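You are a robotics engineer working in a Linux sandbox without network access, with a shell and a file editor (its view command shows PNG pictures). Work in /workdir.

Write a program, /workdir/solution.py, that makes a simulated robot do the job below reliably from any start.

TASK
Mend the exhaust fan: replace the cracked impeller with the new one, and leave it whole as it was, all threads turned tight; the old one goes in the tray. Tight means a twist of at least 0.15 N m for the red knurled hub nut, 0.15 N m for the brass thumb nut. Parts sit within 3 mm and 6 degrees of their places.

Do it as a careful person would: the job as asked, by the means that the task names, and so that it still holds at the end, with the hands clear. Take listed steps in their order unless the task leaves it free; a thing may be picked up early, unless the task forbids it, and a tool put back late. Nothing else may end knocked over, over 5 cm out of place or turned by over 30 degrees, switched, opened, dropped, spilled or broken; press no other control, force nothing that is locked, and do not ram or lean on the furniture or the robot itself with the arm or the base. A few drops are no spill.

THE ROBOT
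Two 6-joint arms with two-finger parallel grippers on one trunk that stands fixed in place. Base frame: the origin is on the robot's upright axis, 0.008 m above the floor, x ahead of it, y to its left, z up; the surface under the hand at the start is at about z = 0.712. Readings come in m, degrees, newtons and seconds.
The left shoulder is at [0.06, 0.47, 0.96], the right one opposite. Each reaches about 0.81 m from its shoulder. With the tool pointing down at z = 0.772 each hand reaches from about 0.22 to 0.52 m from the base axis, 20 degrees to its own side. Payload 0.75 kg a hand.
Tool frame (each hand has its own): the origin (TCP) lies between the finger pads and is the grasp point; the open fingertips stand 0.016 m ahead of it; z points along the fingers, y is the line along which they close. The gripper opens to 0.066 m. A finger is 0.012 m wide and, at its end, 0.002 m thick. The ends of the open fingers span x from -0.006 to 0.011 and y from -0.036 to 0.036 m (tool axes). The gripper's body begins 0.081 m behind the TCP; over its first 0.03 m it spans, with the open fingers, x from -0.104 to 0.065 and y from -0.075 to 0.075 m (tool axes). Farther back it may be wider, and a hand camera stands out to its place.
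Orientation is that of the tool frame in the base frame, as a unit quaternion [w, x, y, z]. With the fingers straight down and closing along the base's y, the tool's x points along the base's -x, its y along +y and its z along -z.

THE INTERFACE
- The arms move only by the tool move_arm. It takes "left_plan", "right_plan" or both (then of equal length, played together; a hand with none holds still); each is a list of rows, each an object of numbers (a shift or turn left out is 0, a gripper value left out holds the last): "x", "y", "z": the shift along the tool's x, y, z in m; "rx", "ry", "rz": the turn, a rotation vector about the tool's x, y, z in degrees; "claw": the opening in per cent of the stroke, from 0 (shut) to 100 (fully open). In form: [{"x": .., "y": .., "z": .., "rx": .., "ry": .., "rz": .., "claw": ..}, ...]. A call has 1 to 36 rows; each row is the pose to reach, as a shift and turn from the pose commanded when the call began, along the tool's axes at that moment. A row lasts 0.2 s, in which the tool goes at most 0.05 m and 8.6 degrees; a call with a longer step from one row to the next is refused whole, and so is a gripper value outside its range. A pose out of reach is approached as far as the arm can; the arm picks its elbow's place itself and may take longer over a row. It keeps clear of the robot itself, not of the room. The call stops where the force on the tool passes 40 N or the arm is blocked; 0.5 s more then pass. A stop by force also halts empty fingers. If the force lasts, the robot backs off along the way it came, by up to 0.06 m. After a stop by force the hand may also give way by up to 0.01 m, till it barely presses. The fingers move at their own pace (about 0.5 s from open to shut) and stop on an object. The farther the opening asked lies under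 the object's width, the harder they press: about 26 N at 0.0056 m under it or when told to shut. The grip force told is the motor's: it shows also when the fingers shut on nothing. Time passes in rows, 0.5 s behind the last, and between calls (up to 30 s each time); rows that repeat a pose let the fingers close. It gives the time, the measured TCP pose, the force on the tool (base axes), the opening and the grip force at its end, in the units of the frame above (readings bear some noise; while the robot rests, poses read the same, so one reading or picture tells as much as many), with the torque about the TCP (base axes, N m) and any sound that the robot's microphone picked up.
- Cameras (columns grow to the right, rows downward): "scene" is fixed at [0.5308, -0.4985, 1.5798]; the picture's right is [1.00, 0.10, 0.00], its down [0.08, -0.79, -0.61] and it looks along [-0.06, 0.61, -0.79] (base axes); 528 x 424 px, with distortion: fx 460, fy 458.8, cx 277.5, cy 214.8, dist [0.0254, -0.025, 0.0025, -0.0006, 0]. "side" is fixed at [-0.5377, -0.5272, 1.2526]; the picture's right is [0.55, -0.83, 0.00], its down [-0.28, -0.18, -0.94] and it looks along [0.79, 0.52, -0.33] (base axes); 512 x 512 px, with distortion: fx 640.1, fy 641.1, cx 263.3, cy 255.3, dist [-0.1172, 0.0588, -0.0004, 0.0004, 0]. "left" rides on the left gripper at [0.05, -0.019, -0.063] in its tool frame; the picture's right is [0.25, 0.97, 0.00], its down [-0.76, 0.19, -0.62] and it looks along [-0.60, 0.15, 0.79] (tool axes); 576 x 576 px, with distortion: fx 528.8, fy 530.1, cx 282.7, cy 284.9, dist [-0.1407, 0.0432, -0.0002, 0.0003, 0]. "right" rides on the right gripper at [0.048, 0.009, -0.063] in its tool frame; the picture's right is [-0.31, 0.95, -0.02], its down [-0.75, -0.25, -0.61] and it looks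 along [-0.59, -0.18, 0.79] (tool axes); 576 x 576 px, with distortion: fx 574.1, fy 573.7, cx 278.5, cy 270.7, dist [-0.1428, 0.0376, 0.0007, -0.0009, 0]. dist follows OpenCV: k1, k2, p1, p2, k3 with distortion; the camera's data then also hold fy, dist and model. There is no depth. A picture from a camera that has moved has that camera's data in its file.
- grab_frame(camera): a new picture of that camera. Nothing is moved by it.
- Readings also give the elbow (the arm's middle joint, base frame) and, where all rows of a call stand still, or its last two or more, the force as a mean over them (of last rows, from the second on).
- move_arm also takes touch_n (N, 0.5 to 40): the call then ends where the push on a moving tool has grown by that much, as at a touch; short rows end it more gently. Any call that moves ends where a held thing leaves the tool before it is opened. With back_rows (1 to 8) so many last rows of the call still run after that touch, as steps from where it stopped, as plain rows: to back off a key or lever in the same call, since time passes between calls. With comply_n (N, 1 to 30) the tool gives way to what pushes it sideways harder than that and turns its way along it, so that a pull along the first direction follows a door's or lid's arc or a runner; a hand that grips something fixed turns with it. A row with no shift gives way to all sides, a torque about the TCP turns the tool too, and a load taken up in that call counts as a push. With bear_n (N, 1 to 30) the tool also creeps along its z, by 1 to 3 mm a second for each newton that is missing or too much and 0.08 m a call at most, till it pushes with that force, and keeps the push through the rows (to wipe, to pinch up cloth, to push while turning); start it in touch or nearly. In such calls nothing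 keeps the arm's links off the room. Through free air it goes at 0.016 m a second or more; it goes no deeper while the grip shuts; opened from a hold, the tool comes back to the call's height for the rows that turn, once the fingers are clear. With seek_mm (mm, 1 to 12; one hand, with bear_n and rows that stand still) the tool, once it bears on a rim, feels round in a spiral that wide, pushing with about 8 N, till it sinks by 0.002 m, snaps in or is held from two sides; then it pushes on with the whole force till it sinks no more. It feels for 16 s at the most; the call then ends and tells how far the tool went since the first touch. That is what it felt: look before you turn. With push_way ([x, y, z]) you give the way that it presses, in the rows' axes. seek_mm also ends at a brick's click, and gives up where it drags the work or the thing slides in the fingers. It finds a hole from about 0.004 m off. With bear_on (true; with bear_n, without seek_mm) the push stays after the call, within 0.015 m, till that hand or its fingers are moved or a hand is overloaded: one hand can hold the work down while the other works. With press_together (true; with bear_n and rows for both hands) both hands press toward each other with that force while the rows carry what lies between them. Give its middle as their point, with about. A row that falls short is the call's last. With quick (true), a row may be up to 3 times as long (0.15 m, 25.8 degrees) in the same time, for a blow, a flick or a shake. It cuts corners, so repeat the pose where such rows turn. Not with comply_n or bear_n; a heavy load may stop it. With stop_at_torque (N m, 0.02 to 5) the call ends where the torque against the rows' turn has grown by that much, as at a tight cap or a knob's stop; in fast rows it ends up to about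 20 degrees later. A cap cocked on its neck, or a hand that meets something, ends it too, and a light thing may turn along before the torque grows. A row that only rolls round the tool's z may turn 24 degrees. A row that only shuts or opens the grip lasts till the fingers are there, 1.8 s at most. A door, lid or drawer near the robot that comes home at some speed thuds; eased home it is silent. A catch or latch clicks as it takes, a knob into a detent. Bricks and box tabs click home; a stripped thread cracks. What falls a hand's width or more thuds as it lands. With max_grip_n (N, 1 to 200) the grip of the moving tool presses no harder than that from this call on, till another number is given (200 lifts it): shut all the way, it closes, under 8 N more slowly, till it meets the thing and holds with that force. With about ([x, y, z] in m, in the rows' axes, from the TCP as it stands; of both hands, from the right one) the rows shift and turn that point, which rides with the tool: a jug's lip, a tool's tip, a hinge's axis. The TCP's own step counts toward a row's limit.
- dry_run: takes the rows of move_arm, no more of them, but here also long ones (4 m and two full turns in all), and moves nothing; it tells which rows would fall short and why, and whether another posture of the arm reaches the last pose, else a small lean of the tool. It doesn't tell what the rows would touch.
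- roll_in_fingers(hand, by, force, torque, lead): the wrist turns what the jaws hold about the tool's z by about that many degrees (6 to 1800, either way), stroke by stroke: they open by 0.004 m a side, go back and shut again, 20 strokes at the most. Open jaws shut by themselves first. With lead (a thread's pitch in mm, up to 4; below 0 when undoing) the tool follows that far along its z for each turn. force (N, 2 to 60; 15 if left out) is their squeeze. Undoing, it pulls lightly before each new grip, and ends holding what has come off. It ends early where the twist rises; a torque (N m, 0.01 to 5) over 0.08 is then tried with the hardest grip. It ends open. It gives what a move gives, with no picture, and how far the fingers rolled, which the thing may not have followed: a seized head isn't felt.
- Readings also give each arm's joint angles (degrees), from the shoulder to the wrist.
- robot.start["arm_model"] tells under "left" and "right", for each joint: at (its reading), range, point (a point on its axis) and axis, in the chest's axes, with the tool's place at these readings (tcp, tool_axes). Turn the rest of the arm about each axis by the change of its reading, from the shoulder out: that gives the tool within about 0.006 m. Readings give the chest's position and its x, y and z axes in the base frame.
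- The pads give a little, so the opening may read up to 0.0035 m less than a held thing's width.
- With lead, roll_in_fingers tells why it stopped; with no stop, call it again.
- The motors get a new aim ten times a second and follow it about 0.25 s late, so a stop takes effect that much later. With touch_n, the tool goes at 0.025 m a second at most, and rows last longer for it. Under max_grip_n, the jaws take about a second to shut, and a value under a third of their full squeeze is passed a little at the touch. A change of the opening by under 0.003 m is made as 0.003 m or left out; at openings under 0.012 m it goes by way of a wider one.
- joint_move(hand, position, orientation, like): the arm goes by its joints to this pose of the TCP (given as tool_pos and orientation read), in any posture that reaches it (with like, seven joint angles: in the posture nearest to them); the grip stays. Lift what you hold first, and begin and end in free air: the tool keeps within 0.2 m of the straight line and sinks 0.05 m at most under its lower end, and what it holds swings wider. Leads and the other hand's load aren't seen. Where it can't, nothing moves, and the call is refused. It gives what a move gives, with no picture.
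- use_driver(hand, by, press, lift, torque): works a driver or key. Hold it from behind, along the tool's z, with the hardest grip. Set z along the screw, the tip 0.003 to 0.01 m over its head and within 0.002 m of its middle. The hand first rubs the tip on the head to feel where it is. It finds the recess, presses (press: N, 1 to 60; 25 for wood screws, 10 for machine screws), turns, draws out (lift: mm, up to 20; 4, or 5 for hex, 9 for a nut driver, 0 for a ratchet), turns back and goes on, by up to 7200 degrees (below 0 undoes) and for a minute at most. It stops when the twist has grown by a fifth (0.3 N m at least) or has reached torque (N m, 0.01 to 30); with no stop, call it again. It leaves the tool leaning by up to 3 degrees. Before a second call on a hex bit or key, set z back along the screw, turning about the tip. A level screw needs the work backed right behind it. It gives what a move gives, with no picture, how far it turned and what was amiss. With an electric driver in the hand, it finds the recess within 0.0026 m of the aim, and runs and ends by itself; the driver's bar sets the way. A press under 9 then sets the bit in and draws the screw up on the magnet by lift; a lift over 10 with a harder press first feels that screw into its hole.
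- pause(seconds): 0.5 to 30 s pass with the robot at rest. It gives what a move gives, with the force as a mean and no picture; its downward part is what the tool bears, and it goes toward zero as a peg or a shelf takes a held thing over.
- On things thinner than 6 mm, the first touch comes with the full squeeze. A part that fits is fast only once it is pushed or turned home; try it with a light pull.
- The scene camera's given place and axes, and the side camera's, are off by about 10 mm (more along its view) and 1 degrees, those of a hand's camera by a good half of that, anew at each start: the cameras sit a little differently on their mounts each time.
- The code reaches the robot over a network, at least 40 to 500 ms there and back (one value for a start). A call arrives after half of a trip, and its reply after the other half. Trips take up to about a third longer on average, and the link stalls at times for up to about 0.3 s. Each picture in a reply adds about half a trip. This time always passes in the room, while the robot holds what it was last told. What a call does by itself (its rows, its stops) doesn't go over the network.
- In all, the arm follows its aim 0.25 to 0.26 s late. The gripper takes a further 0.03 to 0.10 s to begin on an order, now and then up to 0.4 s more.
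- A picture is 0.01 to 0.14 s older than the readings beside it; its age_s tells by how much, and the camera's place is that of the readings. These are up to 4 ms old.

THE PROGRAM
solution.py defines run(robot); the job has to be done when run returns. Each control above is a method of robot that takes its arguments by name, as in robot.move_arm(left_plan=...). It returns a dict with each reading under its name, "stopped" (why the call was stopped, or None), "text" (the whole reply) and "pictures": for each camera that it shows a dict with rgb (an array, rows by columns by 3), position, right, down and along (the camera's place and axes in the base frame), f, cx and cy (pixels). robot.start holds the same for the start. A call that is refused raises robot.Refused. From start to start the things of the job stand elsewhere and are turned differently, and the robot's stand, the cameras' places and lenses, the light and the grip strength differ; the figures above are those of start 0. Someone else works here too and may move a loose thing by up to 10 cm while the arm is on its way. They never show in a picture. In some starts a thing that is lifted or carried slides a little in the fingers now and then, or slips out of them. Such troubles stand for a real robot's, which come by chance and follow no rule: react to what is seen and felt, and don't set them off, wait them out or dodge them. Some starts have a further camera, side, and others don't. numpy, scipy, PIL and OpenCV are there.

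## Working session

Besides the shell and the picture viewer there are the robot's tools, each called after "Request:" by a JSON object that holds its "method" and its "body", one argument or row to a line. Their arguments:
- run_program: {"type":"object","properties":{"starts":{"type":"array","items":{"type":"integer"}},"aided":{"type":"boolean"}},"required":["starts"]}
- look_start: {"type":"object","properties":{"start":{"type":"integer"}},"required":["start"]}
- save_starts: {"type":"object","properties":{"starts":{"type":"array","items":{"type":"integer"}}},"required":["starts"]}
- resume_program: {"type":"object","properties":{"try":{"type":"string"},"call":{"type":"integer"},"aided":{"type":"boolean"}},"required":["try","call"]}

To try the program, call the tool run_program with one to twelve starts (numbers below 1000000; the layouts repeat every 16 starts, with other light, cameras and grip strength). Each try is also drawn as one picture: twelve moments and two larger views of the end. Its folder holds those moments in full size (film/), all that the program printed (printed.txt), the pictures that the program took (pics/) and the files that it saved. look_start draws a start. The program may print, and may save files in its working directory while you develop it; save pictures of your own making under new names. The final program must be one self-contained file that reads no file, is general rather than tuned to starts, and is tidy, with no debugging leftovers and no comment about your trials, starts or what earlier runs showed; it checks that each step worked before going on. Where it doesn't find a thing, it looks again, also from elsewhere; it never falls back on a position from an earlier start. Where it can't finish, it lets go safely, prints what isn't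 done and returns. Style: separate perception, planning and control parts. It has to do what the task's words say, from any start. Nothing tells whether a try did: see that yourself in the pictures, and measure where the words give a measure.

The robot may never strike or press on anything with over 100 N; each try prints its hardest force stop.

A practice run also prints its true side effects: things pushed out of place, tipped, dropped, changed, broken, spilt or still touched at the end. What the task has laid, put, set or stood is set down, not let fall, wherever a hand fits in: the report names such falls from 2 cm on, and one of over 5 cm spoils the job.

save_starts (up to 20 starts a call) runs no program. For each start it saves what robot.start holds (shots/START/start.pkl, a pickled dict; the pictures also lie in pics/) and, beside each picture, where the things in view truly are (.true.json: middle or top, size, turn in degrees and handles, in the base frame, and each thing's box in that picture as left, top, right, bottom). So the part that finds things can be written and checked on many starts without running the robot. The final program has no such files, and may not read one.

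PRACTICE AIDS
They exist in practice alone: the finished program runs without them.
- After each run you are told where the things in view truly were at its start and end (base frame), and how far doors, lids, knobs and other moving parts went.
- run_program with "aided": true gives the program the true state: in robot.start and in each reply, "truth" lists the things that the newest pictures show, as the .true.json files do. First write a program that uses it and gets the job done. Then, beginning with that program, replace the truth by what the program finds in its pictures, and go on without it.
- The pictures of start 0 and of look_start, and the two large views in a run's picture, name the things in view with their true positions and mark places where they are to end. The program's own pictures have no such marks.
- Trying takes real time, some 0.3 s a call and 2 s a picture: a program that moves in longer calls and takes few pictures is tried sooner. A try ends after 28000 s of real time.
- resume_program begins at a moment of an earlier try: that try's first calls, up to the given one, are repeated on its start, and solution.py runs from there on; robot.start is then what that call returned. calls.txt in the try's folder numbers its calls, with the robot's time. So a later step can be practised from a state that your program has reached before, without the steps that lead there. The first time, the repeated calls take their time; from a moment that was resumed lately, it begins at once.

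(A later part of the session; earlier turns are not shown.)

```bash
cd /workdir && ls -la . src dev runs && cat src/a_geometry.py && cat dev/core0.py
```

```text
.:
total 40
drwxr-xr-x  9 agent agent 4096 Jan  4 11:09 .
drwxr-xr-x 22 root  root  4096 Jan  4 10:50 ..
drwxr-xr-x  3 agent agent 4096 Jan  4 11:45 dev
drwxr-xr-x  2 agent agent 4096 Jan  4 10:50 pics
drwxr-xr-x 11 agent agent 4096 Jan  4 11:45 runs
drwxr-xr-x 42 agent agent 4096 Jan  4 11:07 shots
-rw-r--r--  1 agent agent  834 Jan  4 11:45 solution.py
drwxr-xr-x  3 agent agent 4096 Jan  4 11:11 src
drwxr-xr-x  3 agent agent 4096 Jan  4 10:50 start0
drwxr-xr-x  2 agent agent 4096 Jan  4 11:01 v

dev:
total 84
drwxr-xr-x 3 agent agent 4096 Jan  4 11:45 .
drwxr-xr-x 9 agent agent 4096 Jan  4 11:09 ..
drwxr-xr-x 2 agent agent 4096 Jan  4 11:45 __pycache__
-rw-r--r-- 1 agent agent 1443 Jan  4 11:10 bundle0.py
-rw-r--r-- 1 agent agent 8595 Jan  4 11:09 core0.py
-rw-r--r-- 1 agent agent 6754 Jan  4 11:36 ex.py
-rw-r--r-- 1 agent agent 1036 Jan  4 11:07 geo.py
-rw-r--r-- 1 agent agent  680 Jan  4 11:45 kin0.py
-rw-r--r-- 1 agent agent  657 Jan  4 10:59 mont.py
-rw-r--r-- 1 agent agent  647 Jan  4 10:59 summ.py
-rw-r--r-- 1 agent agent  912 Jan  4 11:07 t1.py
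-rw-r--r-- 1 agent agent 4956 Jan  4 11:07 t2.py
-rw-r--r-- 1 agent agent 1218 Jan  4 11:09 t3.py
-rw-r--r-- 1 agent agent 1681 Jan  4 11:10 t4.py
-rw-r--r-- 1 agent agent 1212 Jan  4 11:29 t5.py
-rw-r--r-- 1 agent agent  671 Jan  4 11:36 t6.py
-rw-r--r-- 1 agent agent  401 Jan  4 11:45 t7.py

runs:
total 44
drwxr-xr-x 11 agent agent 4096 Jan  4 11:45 .
drwxr-xr-x  9 agent agent 4096 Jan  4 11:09 ..
drwxr-xr-x  4 agent agent 4096 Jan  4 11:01 002_start3
drwxr-xr-x  4 agent agent 4096 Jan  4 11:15 004_start3
drwxr-xr-x  4 agent agent 4096 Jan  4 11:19 005_start3
drwxr-xr-x  4 agent agent 4096 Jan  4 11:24 006_start3
drwxr-xr-x  4 agent agent 4096 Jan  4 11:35 007_start3
drwxr-xr-x  4 agent agent 4096 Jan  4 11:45 008_start3
drwxr-xr-x  4 agent agent 4096 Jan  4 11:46 009_start0
drwxr-xr-x  4 agent agent 4096 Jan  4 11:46 009_start3
drwxr-xr-x  4 agent agent 4096 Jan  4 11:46 009_start6

src:
total 16
drwxr-xr-x 3 agent agent 4096 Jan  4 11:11 .
drwxr-xr-x 9 agent agent 4096 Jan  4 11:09 ..
drwxr-xr-x 2 agent agent 4096 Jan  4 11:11 __pycache__
-rw-r--r-- 1 agent agent 2755 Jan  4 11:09 a_geometry.py
"""Replace the cracked impeller of an exhaust fan.

The fan is taken apart from the top (thumb nuts, guard, hub nut, collar, impeller), the loose
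parts are parked on the free cloth beside it, and it is built up again round the new impeller.
The arm's readings are only roughly right, so each grasp and each fit is steered by a hand camera.

Parts of this file: geometry, shapes of the things, perception, planning, control, the job.
Lengths are in metres, angles in radians unless named otherwise; a pose is a 4 x 4 matrix.
"""
from collections import namedtuple
from functools import cached_property

import cv2
import numpy as np
from scipy.spatial.transform import Rotation

# ======================================================================================
# Geometry
# ======================================================================================

MM = 0.001
DEG = np.pi / 180
UP = np.array([0.0, 0.0, 1.0])
FINGERS_DOWN = np.diag([-1.0, 1.0, -1.0])


def turn(vector):
    return Rotation.from_rotvec(vector).as_matrix()


def turn_vector(matrix):
    return Rotation.from_matrix(matrix[:3, :3]).as_rotvec()


def unit(vectors):
    return vectors / np.maximum(np.linalg.norm(vectors, axis=-1, keepdims=True), 1e-12)


def wrap(angle, period=2 * np.pi):
    return (angle + period / 2) % period - period / 2


def pose_of(position=(0, 0, 0), rotation=None):
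    pose = np.eye(4)
    pose[:3, 3] = position
    if rotation is not None:
        pose[:3, :3] = rotation
    return pose


def upright(position, yaw=0.0):
    return pose_of(position, turn(UP * yaw))


def pointing_down(position, yaw=0.0):
    return pose_of(position, turn(UP * yaw) @ FINGERS_DOWN)


def yaw_of(pose):
    """The turn about the vertical, of an upright thing or of a hand that points down."""
    return np.arctan2(-pose[0, 1], pose[1, 1])


def inverse(pose):
    return pose_of(-pose[:3, :3].T @ pose[:3, 3], pose[:3, :3].T)


def carry(pose, points):
    return np.asarray(points) @ pose[:3, :3].T + pose[:3, 3]


def shifted(pose, shift):
    return pose_of(pose[:3, 3] + shift, pose[:3, :3])


def nudged(pose, step):
    """The pose shifted by step[:3] and turned about its own origin by step[3:], in outer axes."""
    return pose_of(pose[:3, 3] + step[:3], turn(step[3:]) @ pose[:3, :3])


def gap(start, end):
    """The step that nudges start to end."""
    return np.r_[end[:3, 3] - start[:3, 3], turn_vector(end[:3, :3] @ start[:3, :3].T)]


def lever(arm):
    """Turns a step of a rigid body at one point into its step at the point `arm` away."""
    matrix = np.eye(6)
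    matrix[:3, 3:] = np.cross(np.eye(3), arm).T
    return matrix


def around(angles):
    return np.stack([np.cos(angles), np.sin(angles), np.zeros_like(angles)], -1)


import sys; sys.path.insert(0,'/workdir/src')
from a_geometry import *
np.set_printoptions(suppress=True,precision=3,linewidth=170)
# edge kinds
STEP,GREEN,DARK,WIRE=range(4)
Edges=namedtuple('Edges','points tangents kinds')
def join(parts): return Edges(*(np.concatenate(c) for c in zip(*parts)))
def pick(e,keep): return Edges(*(c[keep] for c in e))
def line(a,b,n,kind=STEP):
    a,b=np.array(a,float),np.array(b,float); s=(np.arange(n)[:,None]+1)/(n+1)
    return Edges(a+s*(b-a),np.tile(unit(b-a),(n,1)),np.full(n,kind))
def ring(c,r,n,kind=STEP):
    a=np.arange(n)*2*np.pi/n
    return Edges(np.array(c)+r*around(a),around(a+np.pi/2),np.full(n,kind))
def flanks(xy,r,z0,z1,eye,n,kind=STEP):
    d=eye[:2]-xy; D=np.linalg.norm(d); a0=np.arctan2(d[1],d[0]); h=np.arccos(min(r/max(D,1e-9),1))
    A=np.r_[xy,0]+r*around(a0+h);B=np.r_[xy,0]+r*around(a0-h)
    e=join([line(A+UP*z0,A+UP*z1,n,kind),line(B+UP*z1,B+UP*z0,n,kind)])
    return e
def hidden(points,eye,cyls):
    out=np.zeros(len(points),bool); d=eye-points
    dz=np.where(abs(d[:,2])<1e-9,1e-9,d[:,2])
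    for x,y,r,z0,z1 in cyls:
        lo=np.clip((z0-points[:,2])/dz,0,1);hi=np.clip((z1-points[:,2])/dz,0,1)
        o=points[:,:2]-(x,y)
        t=np.clip(-(o*d[:,:2]).sum(1)/np.maximum((d[:,:2]**2).sum(1),1e-12),lo,hi)
        out|=(hi-lo>1e-3)&(np.linalg.norm(o+t[:,None]*d[:,:2],axis=1)<r*0.99)
    return out
def finger_edges(w):
    out=[]
    for sg in(-1,1):
        f=lambda P:np.array([P[0],sg*(w/2+P[1]),P[2]])
        A=np.array([7.6,0,16])*MM;B=np.array([-2.3,0,16])*MM;C=A+[0,1.9*MM,0]
        for P,Q,n in((A,B,10),(B,B+.03*np.array([-.335,.087,-1]),16),(C+.02*np.array([.209,.415,-1]),C,16)):
            out.append(line(f(P),f(Q),n,DARK) if sg>0 else line(f(Q),f(P),n,DARK))
    return join(out)
def finger_hulls(w):
    H=[]
    for sg in(-1,1):
        H.append(np.array([[x,sg*(w/2+y),.016-d] for d in np.linspace(0,.055,8) for x in(.0076+.209*d,-.0023-.335*d) for y in(.087*d,.0019+.415*d)]))
    return H
def sample(img,P):
    P=np.asarray(P,np.float32); return cv2.remap(img,P[...,0],P[...,1],cv2.INTER_LINEAR,borderMode=cv2.BORDER_REPLICATE)
class View:
    def __init__(s,p):
        s.rgb=p['rgb'];s.f=np.array([p['f'],p.get('fy',p['f'])]);s.c=np.array([p['cx'],p['cy']]);s.dist=np.array(p.get('dist',np.zeros(5)),float)
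        s.free=np.zeros(s.rgb.shape[:2],np.uint8);s.free[4:-4,4:-4]=1
        u,_,vt=np.linalg.svd(np.array([p['right'],p['down'],p['along']]).T)
        s.given=pose_of(p['position'],u@vt)
    def project(s,X):
        z=np.maximum(X[...,2],1e-3);x=np.clip(X[...,0]/z,-1.3,1.3);y=np.clip(X[...,1]/z,-1.3,1.3);k1,k2,p1,p2,k3=s.dist
        r=np.minimum(x*x+y*y,1.2);g=1+r*(k1+r*(k2+r*k3))
        return np.stack([x*g+2*p1*x*y+p2*(r+2*x*x),y*g+p1*(r+2*y*y)+2*p2*x*y],-1)*s.f+s.c
    def cover(s,X,margin=5):
        h=cv2.convexHull(np.round(s.project(X)).astype(np.int32));cv2.fillConvexPoly(s.free,h,0);cv2.polylines(s.free,[h],True,0,2*margin)
    def shows(s,U):
        I=np.clip(np.round(U).astype(int),0,np.array(s.free.shape[::-1])-1);return s.free[I[...,1],I[...,0]]>0
    @cached_property
    def tones(s):
        l=np.log(cv2.GaussianBlur(s.rgb.astype(np.float32),(0,0),.8)+12)
        return l
    def outline(s,T,e):
        X=carry(T,e.points);U=s.project(X);d=unit(s.project(X+1e-4*e.tangents@T[:3,:3].T)-U)
        return X,U,np.c_[-d[:,1],d[:,0]]
    @cached_property
    def smooth(s): return cv2.GaussianBlur(s.rgb.astype(np.float32),(0,0),.7)
    def find_edges(s,U,N,kinds,rng):
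        t=np.arange(-rng-3,rng+3.01,.5);A=np.c_[N[:,1],-N[:,0]]
        V=U[:,None]+t[:,None]*N[:,None]
        P=sum(sample(s.smooth,V+k*A[:,None]) for k in(-2,-1,0,1,2))/5
        lev=P.mean((1,2))[:,None]+20
        a,b=P[:,4:-8],P[:,8:-4];t=t[6:-6]
        step=np.linalg.norm(b-a,axis=2)/lev/1.7
        L=np.log(P+12);g=L[...,1]-L[...,0];dg=g[:,:-12]-g[:,12:]
        m=P.mean(2)
        R=np.choose(kinds[:,None],[step,(step*.5+(g[:,4:-8]-g[:,8:-4]).clip(0))*(dg>.06),(b-a).mean(2).clip(0)/lev,(m[:,6:-6]-np.maximum(m[:,:-12],m[:,12:])).clip(0)/lev])
        peak=np.zeros_like(R);peak[:,1:-1]=R[:,1:-1]*((R[:,1:-1]>=R[:,:-2])&(R[:,1:-1]>R[:,2:]))
        i=(np.sqrt(peak)*np.exp(-.5*(t/(.8*rng))**2)).argmax(1).clip(1,len(t)-2);k=np.arange(len(i))
        l,c,r=R[k,i-1],R[k,i],R[k,i+1]
        off=t[i]+.5*np.clip(.5*(l-r)/np.minimum(l-2*c+r,-1e-9),-.5,.5)
        return off,peak[k,i]
def refine(view,shape,cam,pose,cov,start=None,ranges=(8,6,4,3,3)):
    """cam: outer<-camera ; pose: outer<-thing prior; cov in outer axes at thing origin"""
    T=pose if start is None else start;ci=inverse(cam);info0=np.linalg.inv(cov)
    for rng in ranges:
        e=shape((inverse(T)@cam)[:3,3]);X,U,N=view.outline(ci@T,e);ok=view.shows(U)
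        e=pick(e,ok);X,U,N=X[ok],U[ok],N[ok]
        if len(U)<6: return T,cov,0,0,None
        off,st=view.find_edges(U,N,e.kinds,rng)
        G=np.stack([((view.project(X+1e-5*ci[:3,k])-U)*N).sum(1)/1e-5 for k in range(3)],1)
        J=np.c_[G,np.cross(e.points@T[:3,:3].T,G)]
        w0=np.clip((st-.02)/.06,0,1);x=np.zeros(6);g=gap(T,pose)
        for c in (rng,rng*.6,rng*.35,rng*.25):
            r=off-J@x;w=w0/(1+(r/c)**2)**2
            H=(J.T*w)@J+info0;x=np.linalg.solve(H,(J.T*w)@off+info0@g)
        T=nudged(T,x)
    r=off-J@x;good=(abs(r)<1.2)&(w0>.3)
    return T,np.linalg.inv(H),good.mean(),good.sum(),(U+off[:,None]*N,good,U+(J@x)[:,None]*N)
def edge_maps(view,blur):
    L=cv2.GaussianBlur(view.tones,(0,0),1.);gx=cv2.Sobel(L,-1,1,0,scale=1/8);gy=cv2.Sobel(L,-1,0,1,scale=1/8)
    M=np.zeros((4,16)+L.shape[:2],np.float32);ker=cv2.getStructuringElement(cv2.MORPH_ELLIPSE,(2*blur+1,)*2)
    for k in range(16):
        a=k*np.pi/8;d=gx*np.cos(a)+gy*np.sin(a);t=-gx*np.sin(a)+gy*np.cos(a)
        for j,(u,v,c) in enumerate(((np.linalg.norm(d,axis=2),np.linalg.norm(t,axis=2),.06),(d[...,0]-d[...,1],abs(t[...,0]-t[...,1]),.03),(d.mean(2),abs(t.mean(2)),.04))):
            m=(np.clip((u-1.5*v)/c-.1,0,1)*view.free).astype(np.float32)
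            M[j,k]=cv2.GaussianBlur(cv2.dilate(m,ker),(0,0),blur*.6)
    M[3]=M[0]*.5
    return M
def search(view,shape,cam,poses,px,blur=3,top=4):
    M=edge_maps(view,blur);H,W=M.shape[2:];M=np.pad((M-.25)*view.free,((0,0),(0,0),(px,px),(px,px)));out=[];ci=inverse(cam)
    for T in poses:
        e=shape((inverse(T)@cam)[:3,3]);X,U,N=view.outline(ci@T,e);k=np.round(np.arctan2(N[:,1],N[:,0])/(np.pi/8)).astype(int)%16
        I=np.round(U).astype(int);ok=(I>=0).all(1)&(I[:,0]<W)&(I[:,1]<H)
        if ok.sum()<5: continue
        S=sum(M[j,o,y:y+2*px+1:2,x:x+2*px+1:2] for j,o,(x,y) in zip(e.kinds[ok],k[ok],I[ok]))
        iy,ix=np.unravel_index(S.argmax(),S.shape);z=1/np.mean(1/X[ok,2])
        out.append((S.max(),shifted(T,cam[:3,:2]@(np.array([2*ix-px,2*iy-px])/view.f*z))))
    return [T for _,T in sorted(out,key=lambda o:-o[0])[:top]]
def calibrate(view,mount,w):
    sh=lambda eye:finger_edges(w);cov=np.diag([.006]*3+[1e-4]*3)**2
    c=search(view,sh,mount,[pose_of(mount[:3,2]*d) for d in np.arange(-.015,.016,.0025)],90)
    r=max((refine(view,sh,mount,np.eye(4),cov,T) for T in c),key=lambda r:r[3])
    return inverse(r[0])@mount,r
def read(r,h): 
    q=r[h+'_orientation'];return pose_of(r[h+'_tool_pos'],Rotation.from_quat([*q[1:],q[0]]).as_matrix())
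def draw(view,r,sc=1):
    im=cv2.resize(((view.rgb[...,::-1]/255.)**.65*255).astype(np.uint8),None,fx=sc,fy=sc,interpolation=cv2.INTER_CUBIC)
    if r[4] is not None:
      for u,g in zip(r[4][2],r[4][1]): cv2.circle(im,tuple(np.round(((u+.5)*sc-.5)*8).astype(int).tolist()),10,(0,255,0) if g else (0,0,255),-1,cv2.LINE_AA,3)
    return im
FP=dict(half=82,th=4.8,post=96.8,postr=7,nutr=12,nutz=79.2,bore=3,hole=96.8,holer=3,ductr=63,ductz=59,knobr=14,knobz=106)
def fan_shape(P,nuts=(1,1),guard=True,mask=False):
    p={k:v*MM for k,v in P.items()}
    def sh(eye):
        c=p['half']*2**.5;C=[(c,0,p['th']),(0,c,p['th']),(-c,0,p['th']),(0,-c,p['th'])]
        E=[line(C[i],C[(i+1)%4],40,GREEN) for i in range(4)];cy=[(0,0,p['ductr']+.002,0,p['ductz']+.004)]
        if guard: cy+=[(0,0,.05,0,.085),(0,0,p['knobr'],0,p['knobz'])];E+=[ring((0,0,p['knobz']),p['knobr'],30)]
        for sg,n in zip((1,-1),nuts):
            x=sg*p['post'];E+=[ring((0,sg*p['hole'],p['th']),p['holer'],10),flanks(np.array([x,0]),p['postr'],.008,.055,eye,10)];cy+=[(x,0,p['postr'],0,.059)]
            if n: E+=[ring((x,0,p['nutz']),p['nutr'],40),ring((x,0,p['nutz']),p['bore'],12)];cy+=[(x,0,p['nutr']+.0005,.062,p['nutz'])]
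        e=join(E);h=hidden(e.points,eye,cy)
        return (e,~h) if mask else pick(e,~h)
    return sh
```

```bash
cd /workdir && cat dev/ex.py && cat dev/kin0.py && cat dev/bundle0.py && cat dev/mont.py && cat solution.py
```

```text
from core0 import *
import pickle,time
FP.update(half=85,th=3,post=100.3,postr=7.9,nutr=13,nutz=82,bore=3.17,hole=101,holer=3,ductr=65,ductz=61,knobr=15.2,knobz=112)
class Ex:
    def __init__(s,robot,h='left'):
        s.h=h;s.r=robot;s.last=robot.start;s.aim=read(s.last,h);s.n=0;s.log=[];s.err=np.zeros(6);s.nuts=[1,1];s.guard=True
        T=robot.start['truth'];f=[t for t in T if t['name']=='green exhaust fan'][0];n=sorted([np.array(t['centre']) for t in T if t['name']=='brass thumb nut'],key=lambda c:c[0]);d=n[1]-n[0]
        s.scale=f['size'][0]/.17;s.fan=upright([*f['centre'][:2],f['foot_top_z'][0]],np.arctan2(d[1],d[0]));s.T0=T
        v=View(robot.start['pictures'][h]);s.mount=inverse(s.aim)@v.given
    def save(s):
        r=s.r;s.r=None;pickle.dump(s,open(f'state.pkl','wb'));s.r=r;print('saved at call',s.n)
    def call(s,name,**kw):
        s.n+=1;r=getattr(s.r,name)(**kw)
        if s.h+'_tool_pos' in r: s.last=r
        return r
    def extra(s): return [l for l in s.last['text'].split('\n') if not l.startswith(('clock','left_','right_','chest','left joints'))]
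    def tell(s,tag):
        g=gap(s.aim,s.tool);h=s.h;print(s.n,tag,s.last['clock'],'off',(g[:3]*1000).round(1),(g[3:]/DEG).round(1),'F',s.last[h+'_force'],s.last[h+'_wrist_torque'],'w',s.last[h+'_gripper_width'],s.last[h+'_grasp_force'],s.last['stopped'] or '',s.extra() or '')
    @property
    def tool(s): return read(s.last,s.h)
    def go(s,T,claw=None,step=.03,hold=0,quiet=False,**kw):
        D=inverse(s.aim)@T;d=D[:3,3];rv=turn_vector(D)/DEG
        n=int(max(1,np.ceil(np.linalg.norm(d)/step),np.ceil(np.linalg.norm(rv)/8)));rows=[]
        for i in range(1,n+1+hold):
            f=min(1,i/n);row=dict(zip(('x','y','z','rx','ry','rz'),map(float,[*(d*f),*(rv*f)])))
            if claw is not None:row['claw']=claw
            rows.append(row)
        s.call('move_arm',**{s.h+'_plan':rows},**kw);s.aim=T
        if not quiet: s.tell('go')
    def gow(s,T,*a,**k): s.go(nudged(T,-s.err),*a,**k)
    def snap(s,tag=''):
        r=s.call('grab_frame',camera=s.h);s.truth=r['truth'];s.log.append((tag,r,s.last,dict(nuts=tuple(s.nuts),guard=s.guard),s.err.copy(),s.n));v=View(r['pictures'][s.h]);return v
    def show(s,*names):
        for t in s.truth:
            if any(n in t['name'] for n in names): print('    ',t['name'],t['centre'],t['yaw'],t['tilt'],t['foot_top_z'])
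    def calib(s):
        s.mount,r=calibrate(s.snap('cal'),s.mount,s.last[s.h+'_gripper_width']);print('mount',s.mount[:3,3],r[2:4])
    def look(s,wide=False):
        v=s.snap('look');tool=nudged(s.tool,s.err);cam=tool@s.mount
        for h in finger_hulls(s.last[s.h+'_gripper_width']): v.cover(carry(inverse(s.mount),h))
        sh=fan_shape({k:x*s.scale for k,x in FP.items()},s.nuts,s.guard)
        A=lever(s.fan[:3,3]-tool[:3,3]);cov=A@np.diag([.008]*3+[4*DEG]*3 if wide else [.002]*3+[.3*DEG]*3)**2@A.T
        if wide:c=search(v,sh,cam,[nudged(s.fan,np.r_[cam[:3,2]*d,0,0,y*DEG]) for d in(-.012,-.006,0,.006,.012) for y in range(-8,9,2)],90,4)
        else:c=search(v,sh,cam,[nudged(s.fan,np.r_[cam[:3,2]*d,0,0,0]) for d in(-.003,0,.003)],24,3)
        res=max((refine(v,sh,cam,s.fan,cov,T,(12,10,8,6,4,3,3)) for T in c),key=lambda r:r[3])
        s.true=s.fan@inverse(res[0])@tool;s.err=gap(s.tool,s.true)
        print('  err',(s.err[:3]*1000).round(1),(s.err[3:]/DEG).round(1),round(res[2],2),res[3]);cv2.imwrite(f'fit{s.n:03d}.png',draw(v,res))
    def servo(s,T,n=4):
        for i in range(n):
            s.look();g=gap(s.true,T);print('  miss',(g[:3]*1000).round(1),(g[3:]/DEG).round(1))
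            if np.linalg.norm(g[:3])<.0008 or i==n-1:break
            s.go(nudged(s.aim,g))
    def at(s,x,y,z): return carry(s.fan,np.array([x,y,z])*MM*s.scale)
def resume(robot,path):
    s=pickle.load(open(f'/workdir/runs/{path}/state.pkl','rb'));s.r=robot;return s
def roll(s,deg,dz=0,claw=None,per=20,**kw):
    n=int(np.ceil(abs(deg)/per));rows=[dict(rz=deg*i/n,z=dz*i/n) for i in range(1,n+1)]
    if claw is not None:
        for r in rows:r['claw']=claw
    t=time.time();s.call('move_arm',**{s.h+'_plan':rows},**kw);s.aim=s.aim@pose_of([0,0,dz],turn(UP*deg*DEG));s.tell('roll %.1f j7 %s'%(time.time()-t,s.last[s.h+'_joint angles'][6]))
def grip(s,claw,**kw):
    s.call('move_arm',**{s.h+'_plan':[dict(claw=claw)]},**kw);s.tell('grip')
Ex.roll=roll;Ex.grip=grip
def refan(s):
    s.snap();T=s.truth;f=[t for t in T if t['name']=='green exhaust fan'][0]
    s.fan=upright([*f['centre'][:2],f['foot_top_z'][0]],(f['yaw']+45)*DEG)
def strokes(s,n,deg,dz,opn=55):
    for i in range(n):
        k=int(np.ceil(abs(deg)/24));rows=[dict(claw=0)]+[dict(rz=deg*i/k,z=dz*i/k) for i in list(range(1,k+1))+[k]]+[dict(rz=deg,z=dz,claw=opn)]+[dict(rz=deg*i/k,z=dz) for i in range(k-1,-1,-1)]
        t=time.time();s.call('move_arm',left_plan=rows,max_grip_n=200 if i==0 else 15);s.aim=s.aim@pose_of([0,0,dz]);s.tell('stroke %.1f'%(time.time()-t))
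def settle(s,T,n=4):
    for i in range(n):
        g=gap(nudged(s.tool,s.err),T)
        if np.linalg.norm(g[:3])<.001:break
        s.go(nudged(s.aim,g),quiet=True)
def over(s,p,yaw,dz,claw=60):
    s.gow(pointing_down(p+[0,0,.07],yaw),claw,quiet=True);s.refan();s.look(True);s.gow(pointing_down(p+[0,0,.03],yaw),quiet=True);s.servo(pointing_down(p+[0,0,.03],yaw),2)
    s.go(shifted(s.aim,[0,0,dz-.03]),step=.008,quiet=True);s.servo(pointing_down(p+[0,0,dz],yaw),3)
def lift(s,h):
    T=nudged(s.tool,s.err)
    for z in np.linspace(0,h,4)[1:]:
        s.go(nudged(s.aim,gap(nudged(s.tool,s.err),shifted(T,[0,0,z]))),step=.003)
    s.snap('held')
def park(s,xy,z,yaw=0,name=''):
    t=nudged(s.tool,s.err);s.gow(pose_of([*t[:2,3],.88],t[:3,:3]),quiet=True);s.gow(pointing_down([*xy,.88],yaw),quiet=True);z+=s.fan[2,3]
    s.gow(pointing_down([*xy,z+.02],yaw),quiet=True);s.settle(pointing_down([*xy,z+.012],yaw));s.snap('held');s.show(name)
    s.go(shifted(s.aim,[0,0,-.016]),step=.003);s.snap('set');s.show(name);s.grip(60);s.snap('set');s.go(shifted(s.aim,[0,0,.05]),quiet=True);s.snap('set');s.show(name);s.gow(pointing_down([*xy,.88],yaw),quiet=True);s.snap('set')
for f in(refan,strokes,settle,over,lift,park): setattr(Ex,f.__name__,f)
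def nutin(s):
    v=s.snap('nutin')
    for h in finger_hulls(s.last[s.h+'_gripper_width']): v.cover(carry(inverse(s.mount),h),3)
    sh=lambda eye:join([ring((0,0,0),.013*s.scale,48),ring((0,0,0),.00317*s.scale,16)])
    tool=nudged(s.tool,s.err);cam=tool@s.mount;T0=upright(tool[:3,3]-[0,0,.004])
    c=search(v,sh,cam,[nudged(T0,np.r_[cam[:3,2]*d,0,0,0]) for d in np.arange(-.012,.013,.003)],90,3)
    r=max((refine(v,sh,cam,T0,np.diag([.01]*3+[.003]*3)**2,T) for T in c),key=lambda r:r[3])
    return (carry(inverse(tool),r[0][:3,3])*1000).round(1),round(r[2],2)
Ex.nutin=nutin
from core0 import *
class Kin:
    def __init__(s,start,h):
        m=start['arm_model'][h];k=[0,1,3,4,5,6];s.k=k
        chest=pose_of(start['chest position'])
        s.at=np.array(m['at'])[k]*DEG;s.pts=carry(chest,np.array(m['point'])[k]);s.ax=unit(np.array(m['axis'])[k]);s.tool=read(start,h)
    def fk(s,q):
        T=np.eye(4);P=[];A=[]
        for d,p,a in zip(q-s.at,s.pts,s.ax):
            P.append(carry(T,p));A.append(T[:3,:3]@a);R=turn(a*d);T=T@pose_of(p-R@p,R)
        T=T@s.tool;A=np.array(A);return T,np.c_[np.cross(A,T[:3,3]-np.array(P)),A].T
    def ik(s,T,q):
        for i in range(8):
            C,J=s.fk(q);q=q+np.linalg.solve(J,gap(C,T))
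        return q
from core0 import *
def bundle(mk,P,free,items,rngs=(8,6,5,4,3,3,3)):
    """items: [view,cam,T,kwargs]"""
    P=dict(P)
    for rng in rngs:
        n=len(free);Js=[];O=[];W=[]
        for i,(v,cam,T,kw) in enumerate(items):
            eye=(inverse(T)@cam)[:3,3];ci=inverse(cam);e,vis=mk(P,mask=True,**kw)(eye);X,U,N=v.outline(ci@T,e);ok=vis&v.shows(U)
            e=pick(e,ok);X,U,N=X[ok],U[ok],N[ok];off,st=v.find_edges(U,N,e.kinds,rng)
            G=np.stack([((v.project(X+1e-5*ci[:3,k])-U)*N).sum(1)/1e-5 for k in range(3)],1)
            J=np.zeros((len(U),n+6*len(items)));J[:,n+6*i:n+6*i+6]=np.c_[G*MM,np.cross(e.points@T[:3,:3].T,G)*DEG]
            for j,k in enumerate(free):
                e2=mk({**P,k:P[k]+.01},mask=True,**kw)(eye)[0];J[:,j]=(((e2.points[ok]-e.points)@T[:3,:3].T)*G).sum(1)/.01
            Js.append(J);O.append(off);W.append(np.clip((st-.02)/.06,0,1))
        J=np.vstack(Js);off=np.concatenate(O);w0=np.concatenate(W);x=np.zeros(J.shape[1])
        for c in(rng,rng*.6,rng*.35,rng*.3):
            w=w0/(1+((off-J@x)/c)**2)**2;H=(J.T*w)@J+np.eye(len(x))*.05;x=np.linalg.solve(H,(J.T*w)@off)
        for j,k in enumerate(free):P[k]+=x[j]
        for i,it in enumerate(items): it[2]=nudged(it[2],x[n+6*i:n+6*i+6]*np.r_[[MM]*3,[DEG]*3])
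    sd=np.sqrt(np.diag(np.linalg.inv(H)))
    print('med',np.median(abs(off-J@x)).round(2),' '.join(f'{k}={P[k]:.2f}({sd[j]:.2f})' for j,k in enumerate(free)))
    return P
import sys, cv2, numpy as np
out=sys.argv[1]; cols=int(sys.argv[2]); size=int(sys.argv[3]); files=sys.argv[4:]
ims=[]
for f in files:
    im=cv2.imread(f); h,w=im.shape[:2]; s=size/max(h,w)
    im=cv2.resize(im,(int(w*s),int(h*s)),interpolation=cv2.INTER_AREA if s<1 else cv2.INTER_CUBIC)
    ims.append((f,im))
H=max(i.shape[0] for _,i in ims)
rows=(len(ims)+cols-1)//cols
M=np.zeros((rows*H,cols*size,3),np.uint8)
for k,(f,im) in enumerate(ims):
    r,c=divmod(k,cols); M[r*H:r*H+im.shape[0],c*size:c*size+im.shape[1]]=im
    cv2.putText(M,'/'.join(f.split('/')[-3:]).replace('pics/','')[-34:-4],(c*size+3,r*H+14),0,0.45,(0,255,255),1)
cv2.imwrite(out,M)
import sys; sys.path.insert(0,'/workdir/dev')
from ex import *
from kin0 import Kin
def run(robot):
    sys.stdout=open('out.txt','w',buffering=1)
    e=Ex(robot);K=Kin(robot.start,'left');f=lambda a:' '.join('%5.2f'%x for x in a/DEG)
    for base in ([.33,.42,.89],[.44,.25,.91],[.50,.14,.91]):
        T=pointing_down(base,-.4);x,y,z,w=Rotation.from_matrix(T[:3,:3]).as_quat()
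        e.call('joint_move',hand='left',position=base,orientation=[w,x,y,z]);e.aim=T
        q0=K.ik(T,np.array(e.last['left_joint angles'])[K.k]*DEG);pq=K.ik(e.tool,q0);print(base,'jm lag',f(q0-pq),e.last['clock'])
        for d in (-2,-2.2,-2.4,-2.5,-2.6,-1.6,-.6,2,2.2,2.4,2.5,2.6):
            qa=q0+d*DEG;e.go(K.fk(qa)[0],hold=4,quiet=True);q=K.ik(e.tool,q0)
            print('%4.1f'%d,'lag',f(qa-q),' moved',f(q-pq),e.last['left_mean force']);pq=q
```

```bash
cd /workdir && python dev/mont.py v/a.png 2 560 start0/pics/000_scene.png start0/pics/000_left.png start0/pics/000_right.png start0/pics/000_side.png && cat shots/3/pics/000_scene.true.json | head -c 5000; ls runs/007_start3 runs/007_start3/pics | head -80
```

```text
{"time_s": 0.0, "things": [{"name": "new impeller", "centre": [0.344, 0.008, 0.732], "size": [0.106, 0.108, 0.029], "yaw": -30.0, "tilt": 0, "foot_top_z": [0.717, 0.746], "box": [263, 245, 303, 287]}, {"name": "brass collar", "centre": [0.454, 0.201, 0.782], "size": [0.02, 0.02, 0.01], "yaw": -100.0, "tilt": 0, "foot_top_z": [0.777, 0.787]}, {"name": "wire guard", "centre": [0.454, 0.201, 0.801], "size": [0.211, 0.128, 0.049], "yaw": -55.0, "tilt": 0, "foot_top_z": [0.776, 0.825], "box": [234, 158, 315, 197]}, {"name": "red knurled hub nut", "centre": [0.454, 0.201, 0.796], "size": [0.025, 0.025, 0.019], "yaw": -100.0, "tilt": 0, "foot_top_z": [0.787, 0.806], "box": [271, 172, 281, 179]}, {"name": "brass thumb nut", "centre": [0.398, 0.28, 0.788], "size": [0.025, 0.025, 0.016], "yaw": -100.0, "tilt": 0, "foot_top_z": [0.78, 0.796], "box": [231, 161, 242, 171]}, {"name": "brass thumb nut", "centre": [0.51, 0.122, 0.788], "size": [0.025, 0.025, 0.016], "yaw": -100.0, "tilt": 0, "foot_top_z": [0.78, 0.796], "box": [310, 179, 315, 189]}, {"name": "cracked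 impeller", "centre": [0.454, 0.198, 0.763], "size": [0.106, 0.108, 0.029], "yaw": -100.0, "tilt": 0, "foot_top_z": [0.748, 0.777], "box": [254, 171, 296, 196]}, {"name": "fan scrap", "top": [0.34, -0.151, 0.721], "size": [0.155, 0.155], "yaw": -89.0}, {"name": "tray", "centre": [0.34, -0.151, 0.727], "size": [0.162, 0.162, 0.019], "yaw": -89.0, "tilt": 0, "foot_top_z": [0.717, 0.737], "box": [281, 290, 389, 366]}, {"name": "green exhaust fan", "centre": [0.454, 0.201, 0.757], "size": [0.164, 0.164, 0.079], "yaw": -100.0, "tilt": 0, "foot_top_z": [0.717, 0.796], "box": [231, 162, 317, 230]}, {"name": "batten holder", "centre": [0.533, -0.163, 0.738], "size": [0.068, 0.068, 0.041], "yaw": -101.0, "tilt": 0, "foot_top_z": [0.718, 0.758], "box": [389, 260, 421, 291]}, {"name": "see-through carrier bag", "centre": [0.545, -0.22, 0.775], "corners": [[0.667, -0.102, 0.737], [0.525, -0.022, 0.738], [0.478, -0.353, 0.732], [0.559, -0.358, 0.746]], "top_z": 0.857, "box": [365, 213, 489, 355]}, {"name": "wide yellow tape roll", "centre": [0.589, -0.104, 0.746], "size": [0.074, 0.071, 0.057], "yaw": -101.0, "tilt": 0, "foot_top_z": [0.718, 0.774], "box": [388, 221, 425, 262]}, {"name": "batten holder", "centre": [0.518, -0.23, 0.738], "size": [0.068, 0.068, 0.041], "yaw": -101.0, "tilt": 0, "foot_top_z": [0.718, 0.758], "box": [406, 284, 440, 315]}, {"name": "ceiling rose", "centre": [0.609, -0.223, 0.772], "size": [0.061, 0.061, 0.032], "yaw": -101.0, "tilt": 0, "foot_top_z": [0.756, 0.788], "box": [440, 252, 469, 279]}, {"name": "screw box", "centre": [0.513, -0.302, 0.734], "size": [0.073, 0.047, 0.033], "yaw": -95.0, "tilt": 0, "foot_top_z": [0.718, 0.751], "box": [426, 301, 471, 345]}]}runs/007_start3:
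calls.txt
film
film.png
fit152.png
fit154.png
fit156.png
fit158.png
fit160.png
fit162.png
fit196.png
fit198.png
fit200.png
fit202.png
fit204.png
out.txt
pics
printed.txt
solution.py
state.pkl

runs/007_start3/pics:
158_left.json
158_left.png
160_left.json
160_left.png
166_left.json
166_left.png
175_left.json
175_left.png
178_left.json
178_left.png
180_left.json
180_left.png
182_left.json
182_left.png
184_left.json
184_left.png
186_left.json
186_left.png
187_left.json
187_left.png
189_left.json
189_left.png
192_left.json
192_left.png
194_left.json
194_left.png
196_left.json
196_left.png
198_left.json
198_left.png
215_left.json
215_left.png
224_left.json
224_left.png
226_left.json
226_left.png
228_left.json
228_left.png
230_left.json
230_left.png
232_left.json
232_left.png
234_left.json
234_left.png
235_left.json
235_left.png
237_left.json
237_left.png
240_left.json
240_left.png
242_left.json
242_left.png
244_left.json
244_left.png
249_left.json
249_left.png
258_left.json
258_left.png
```

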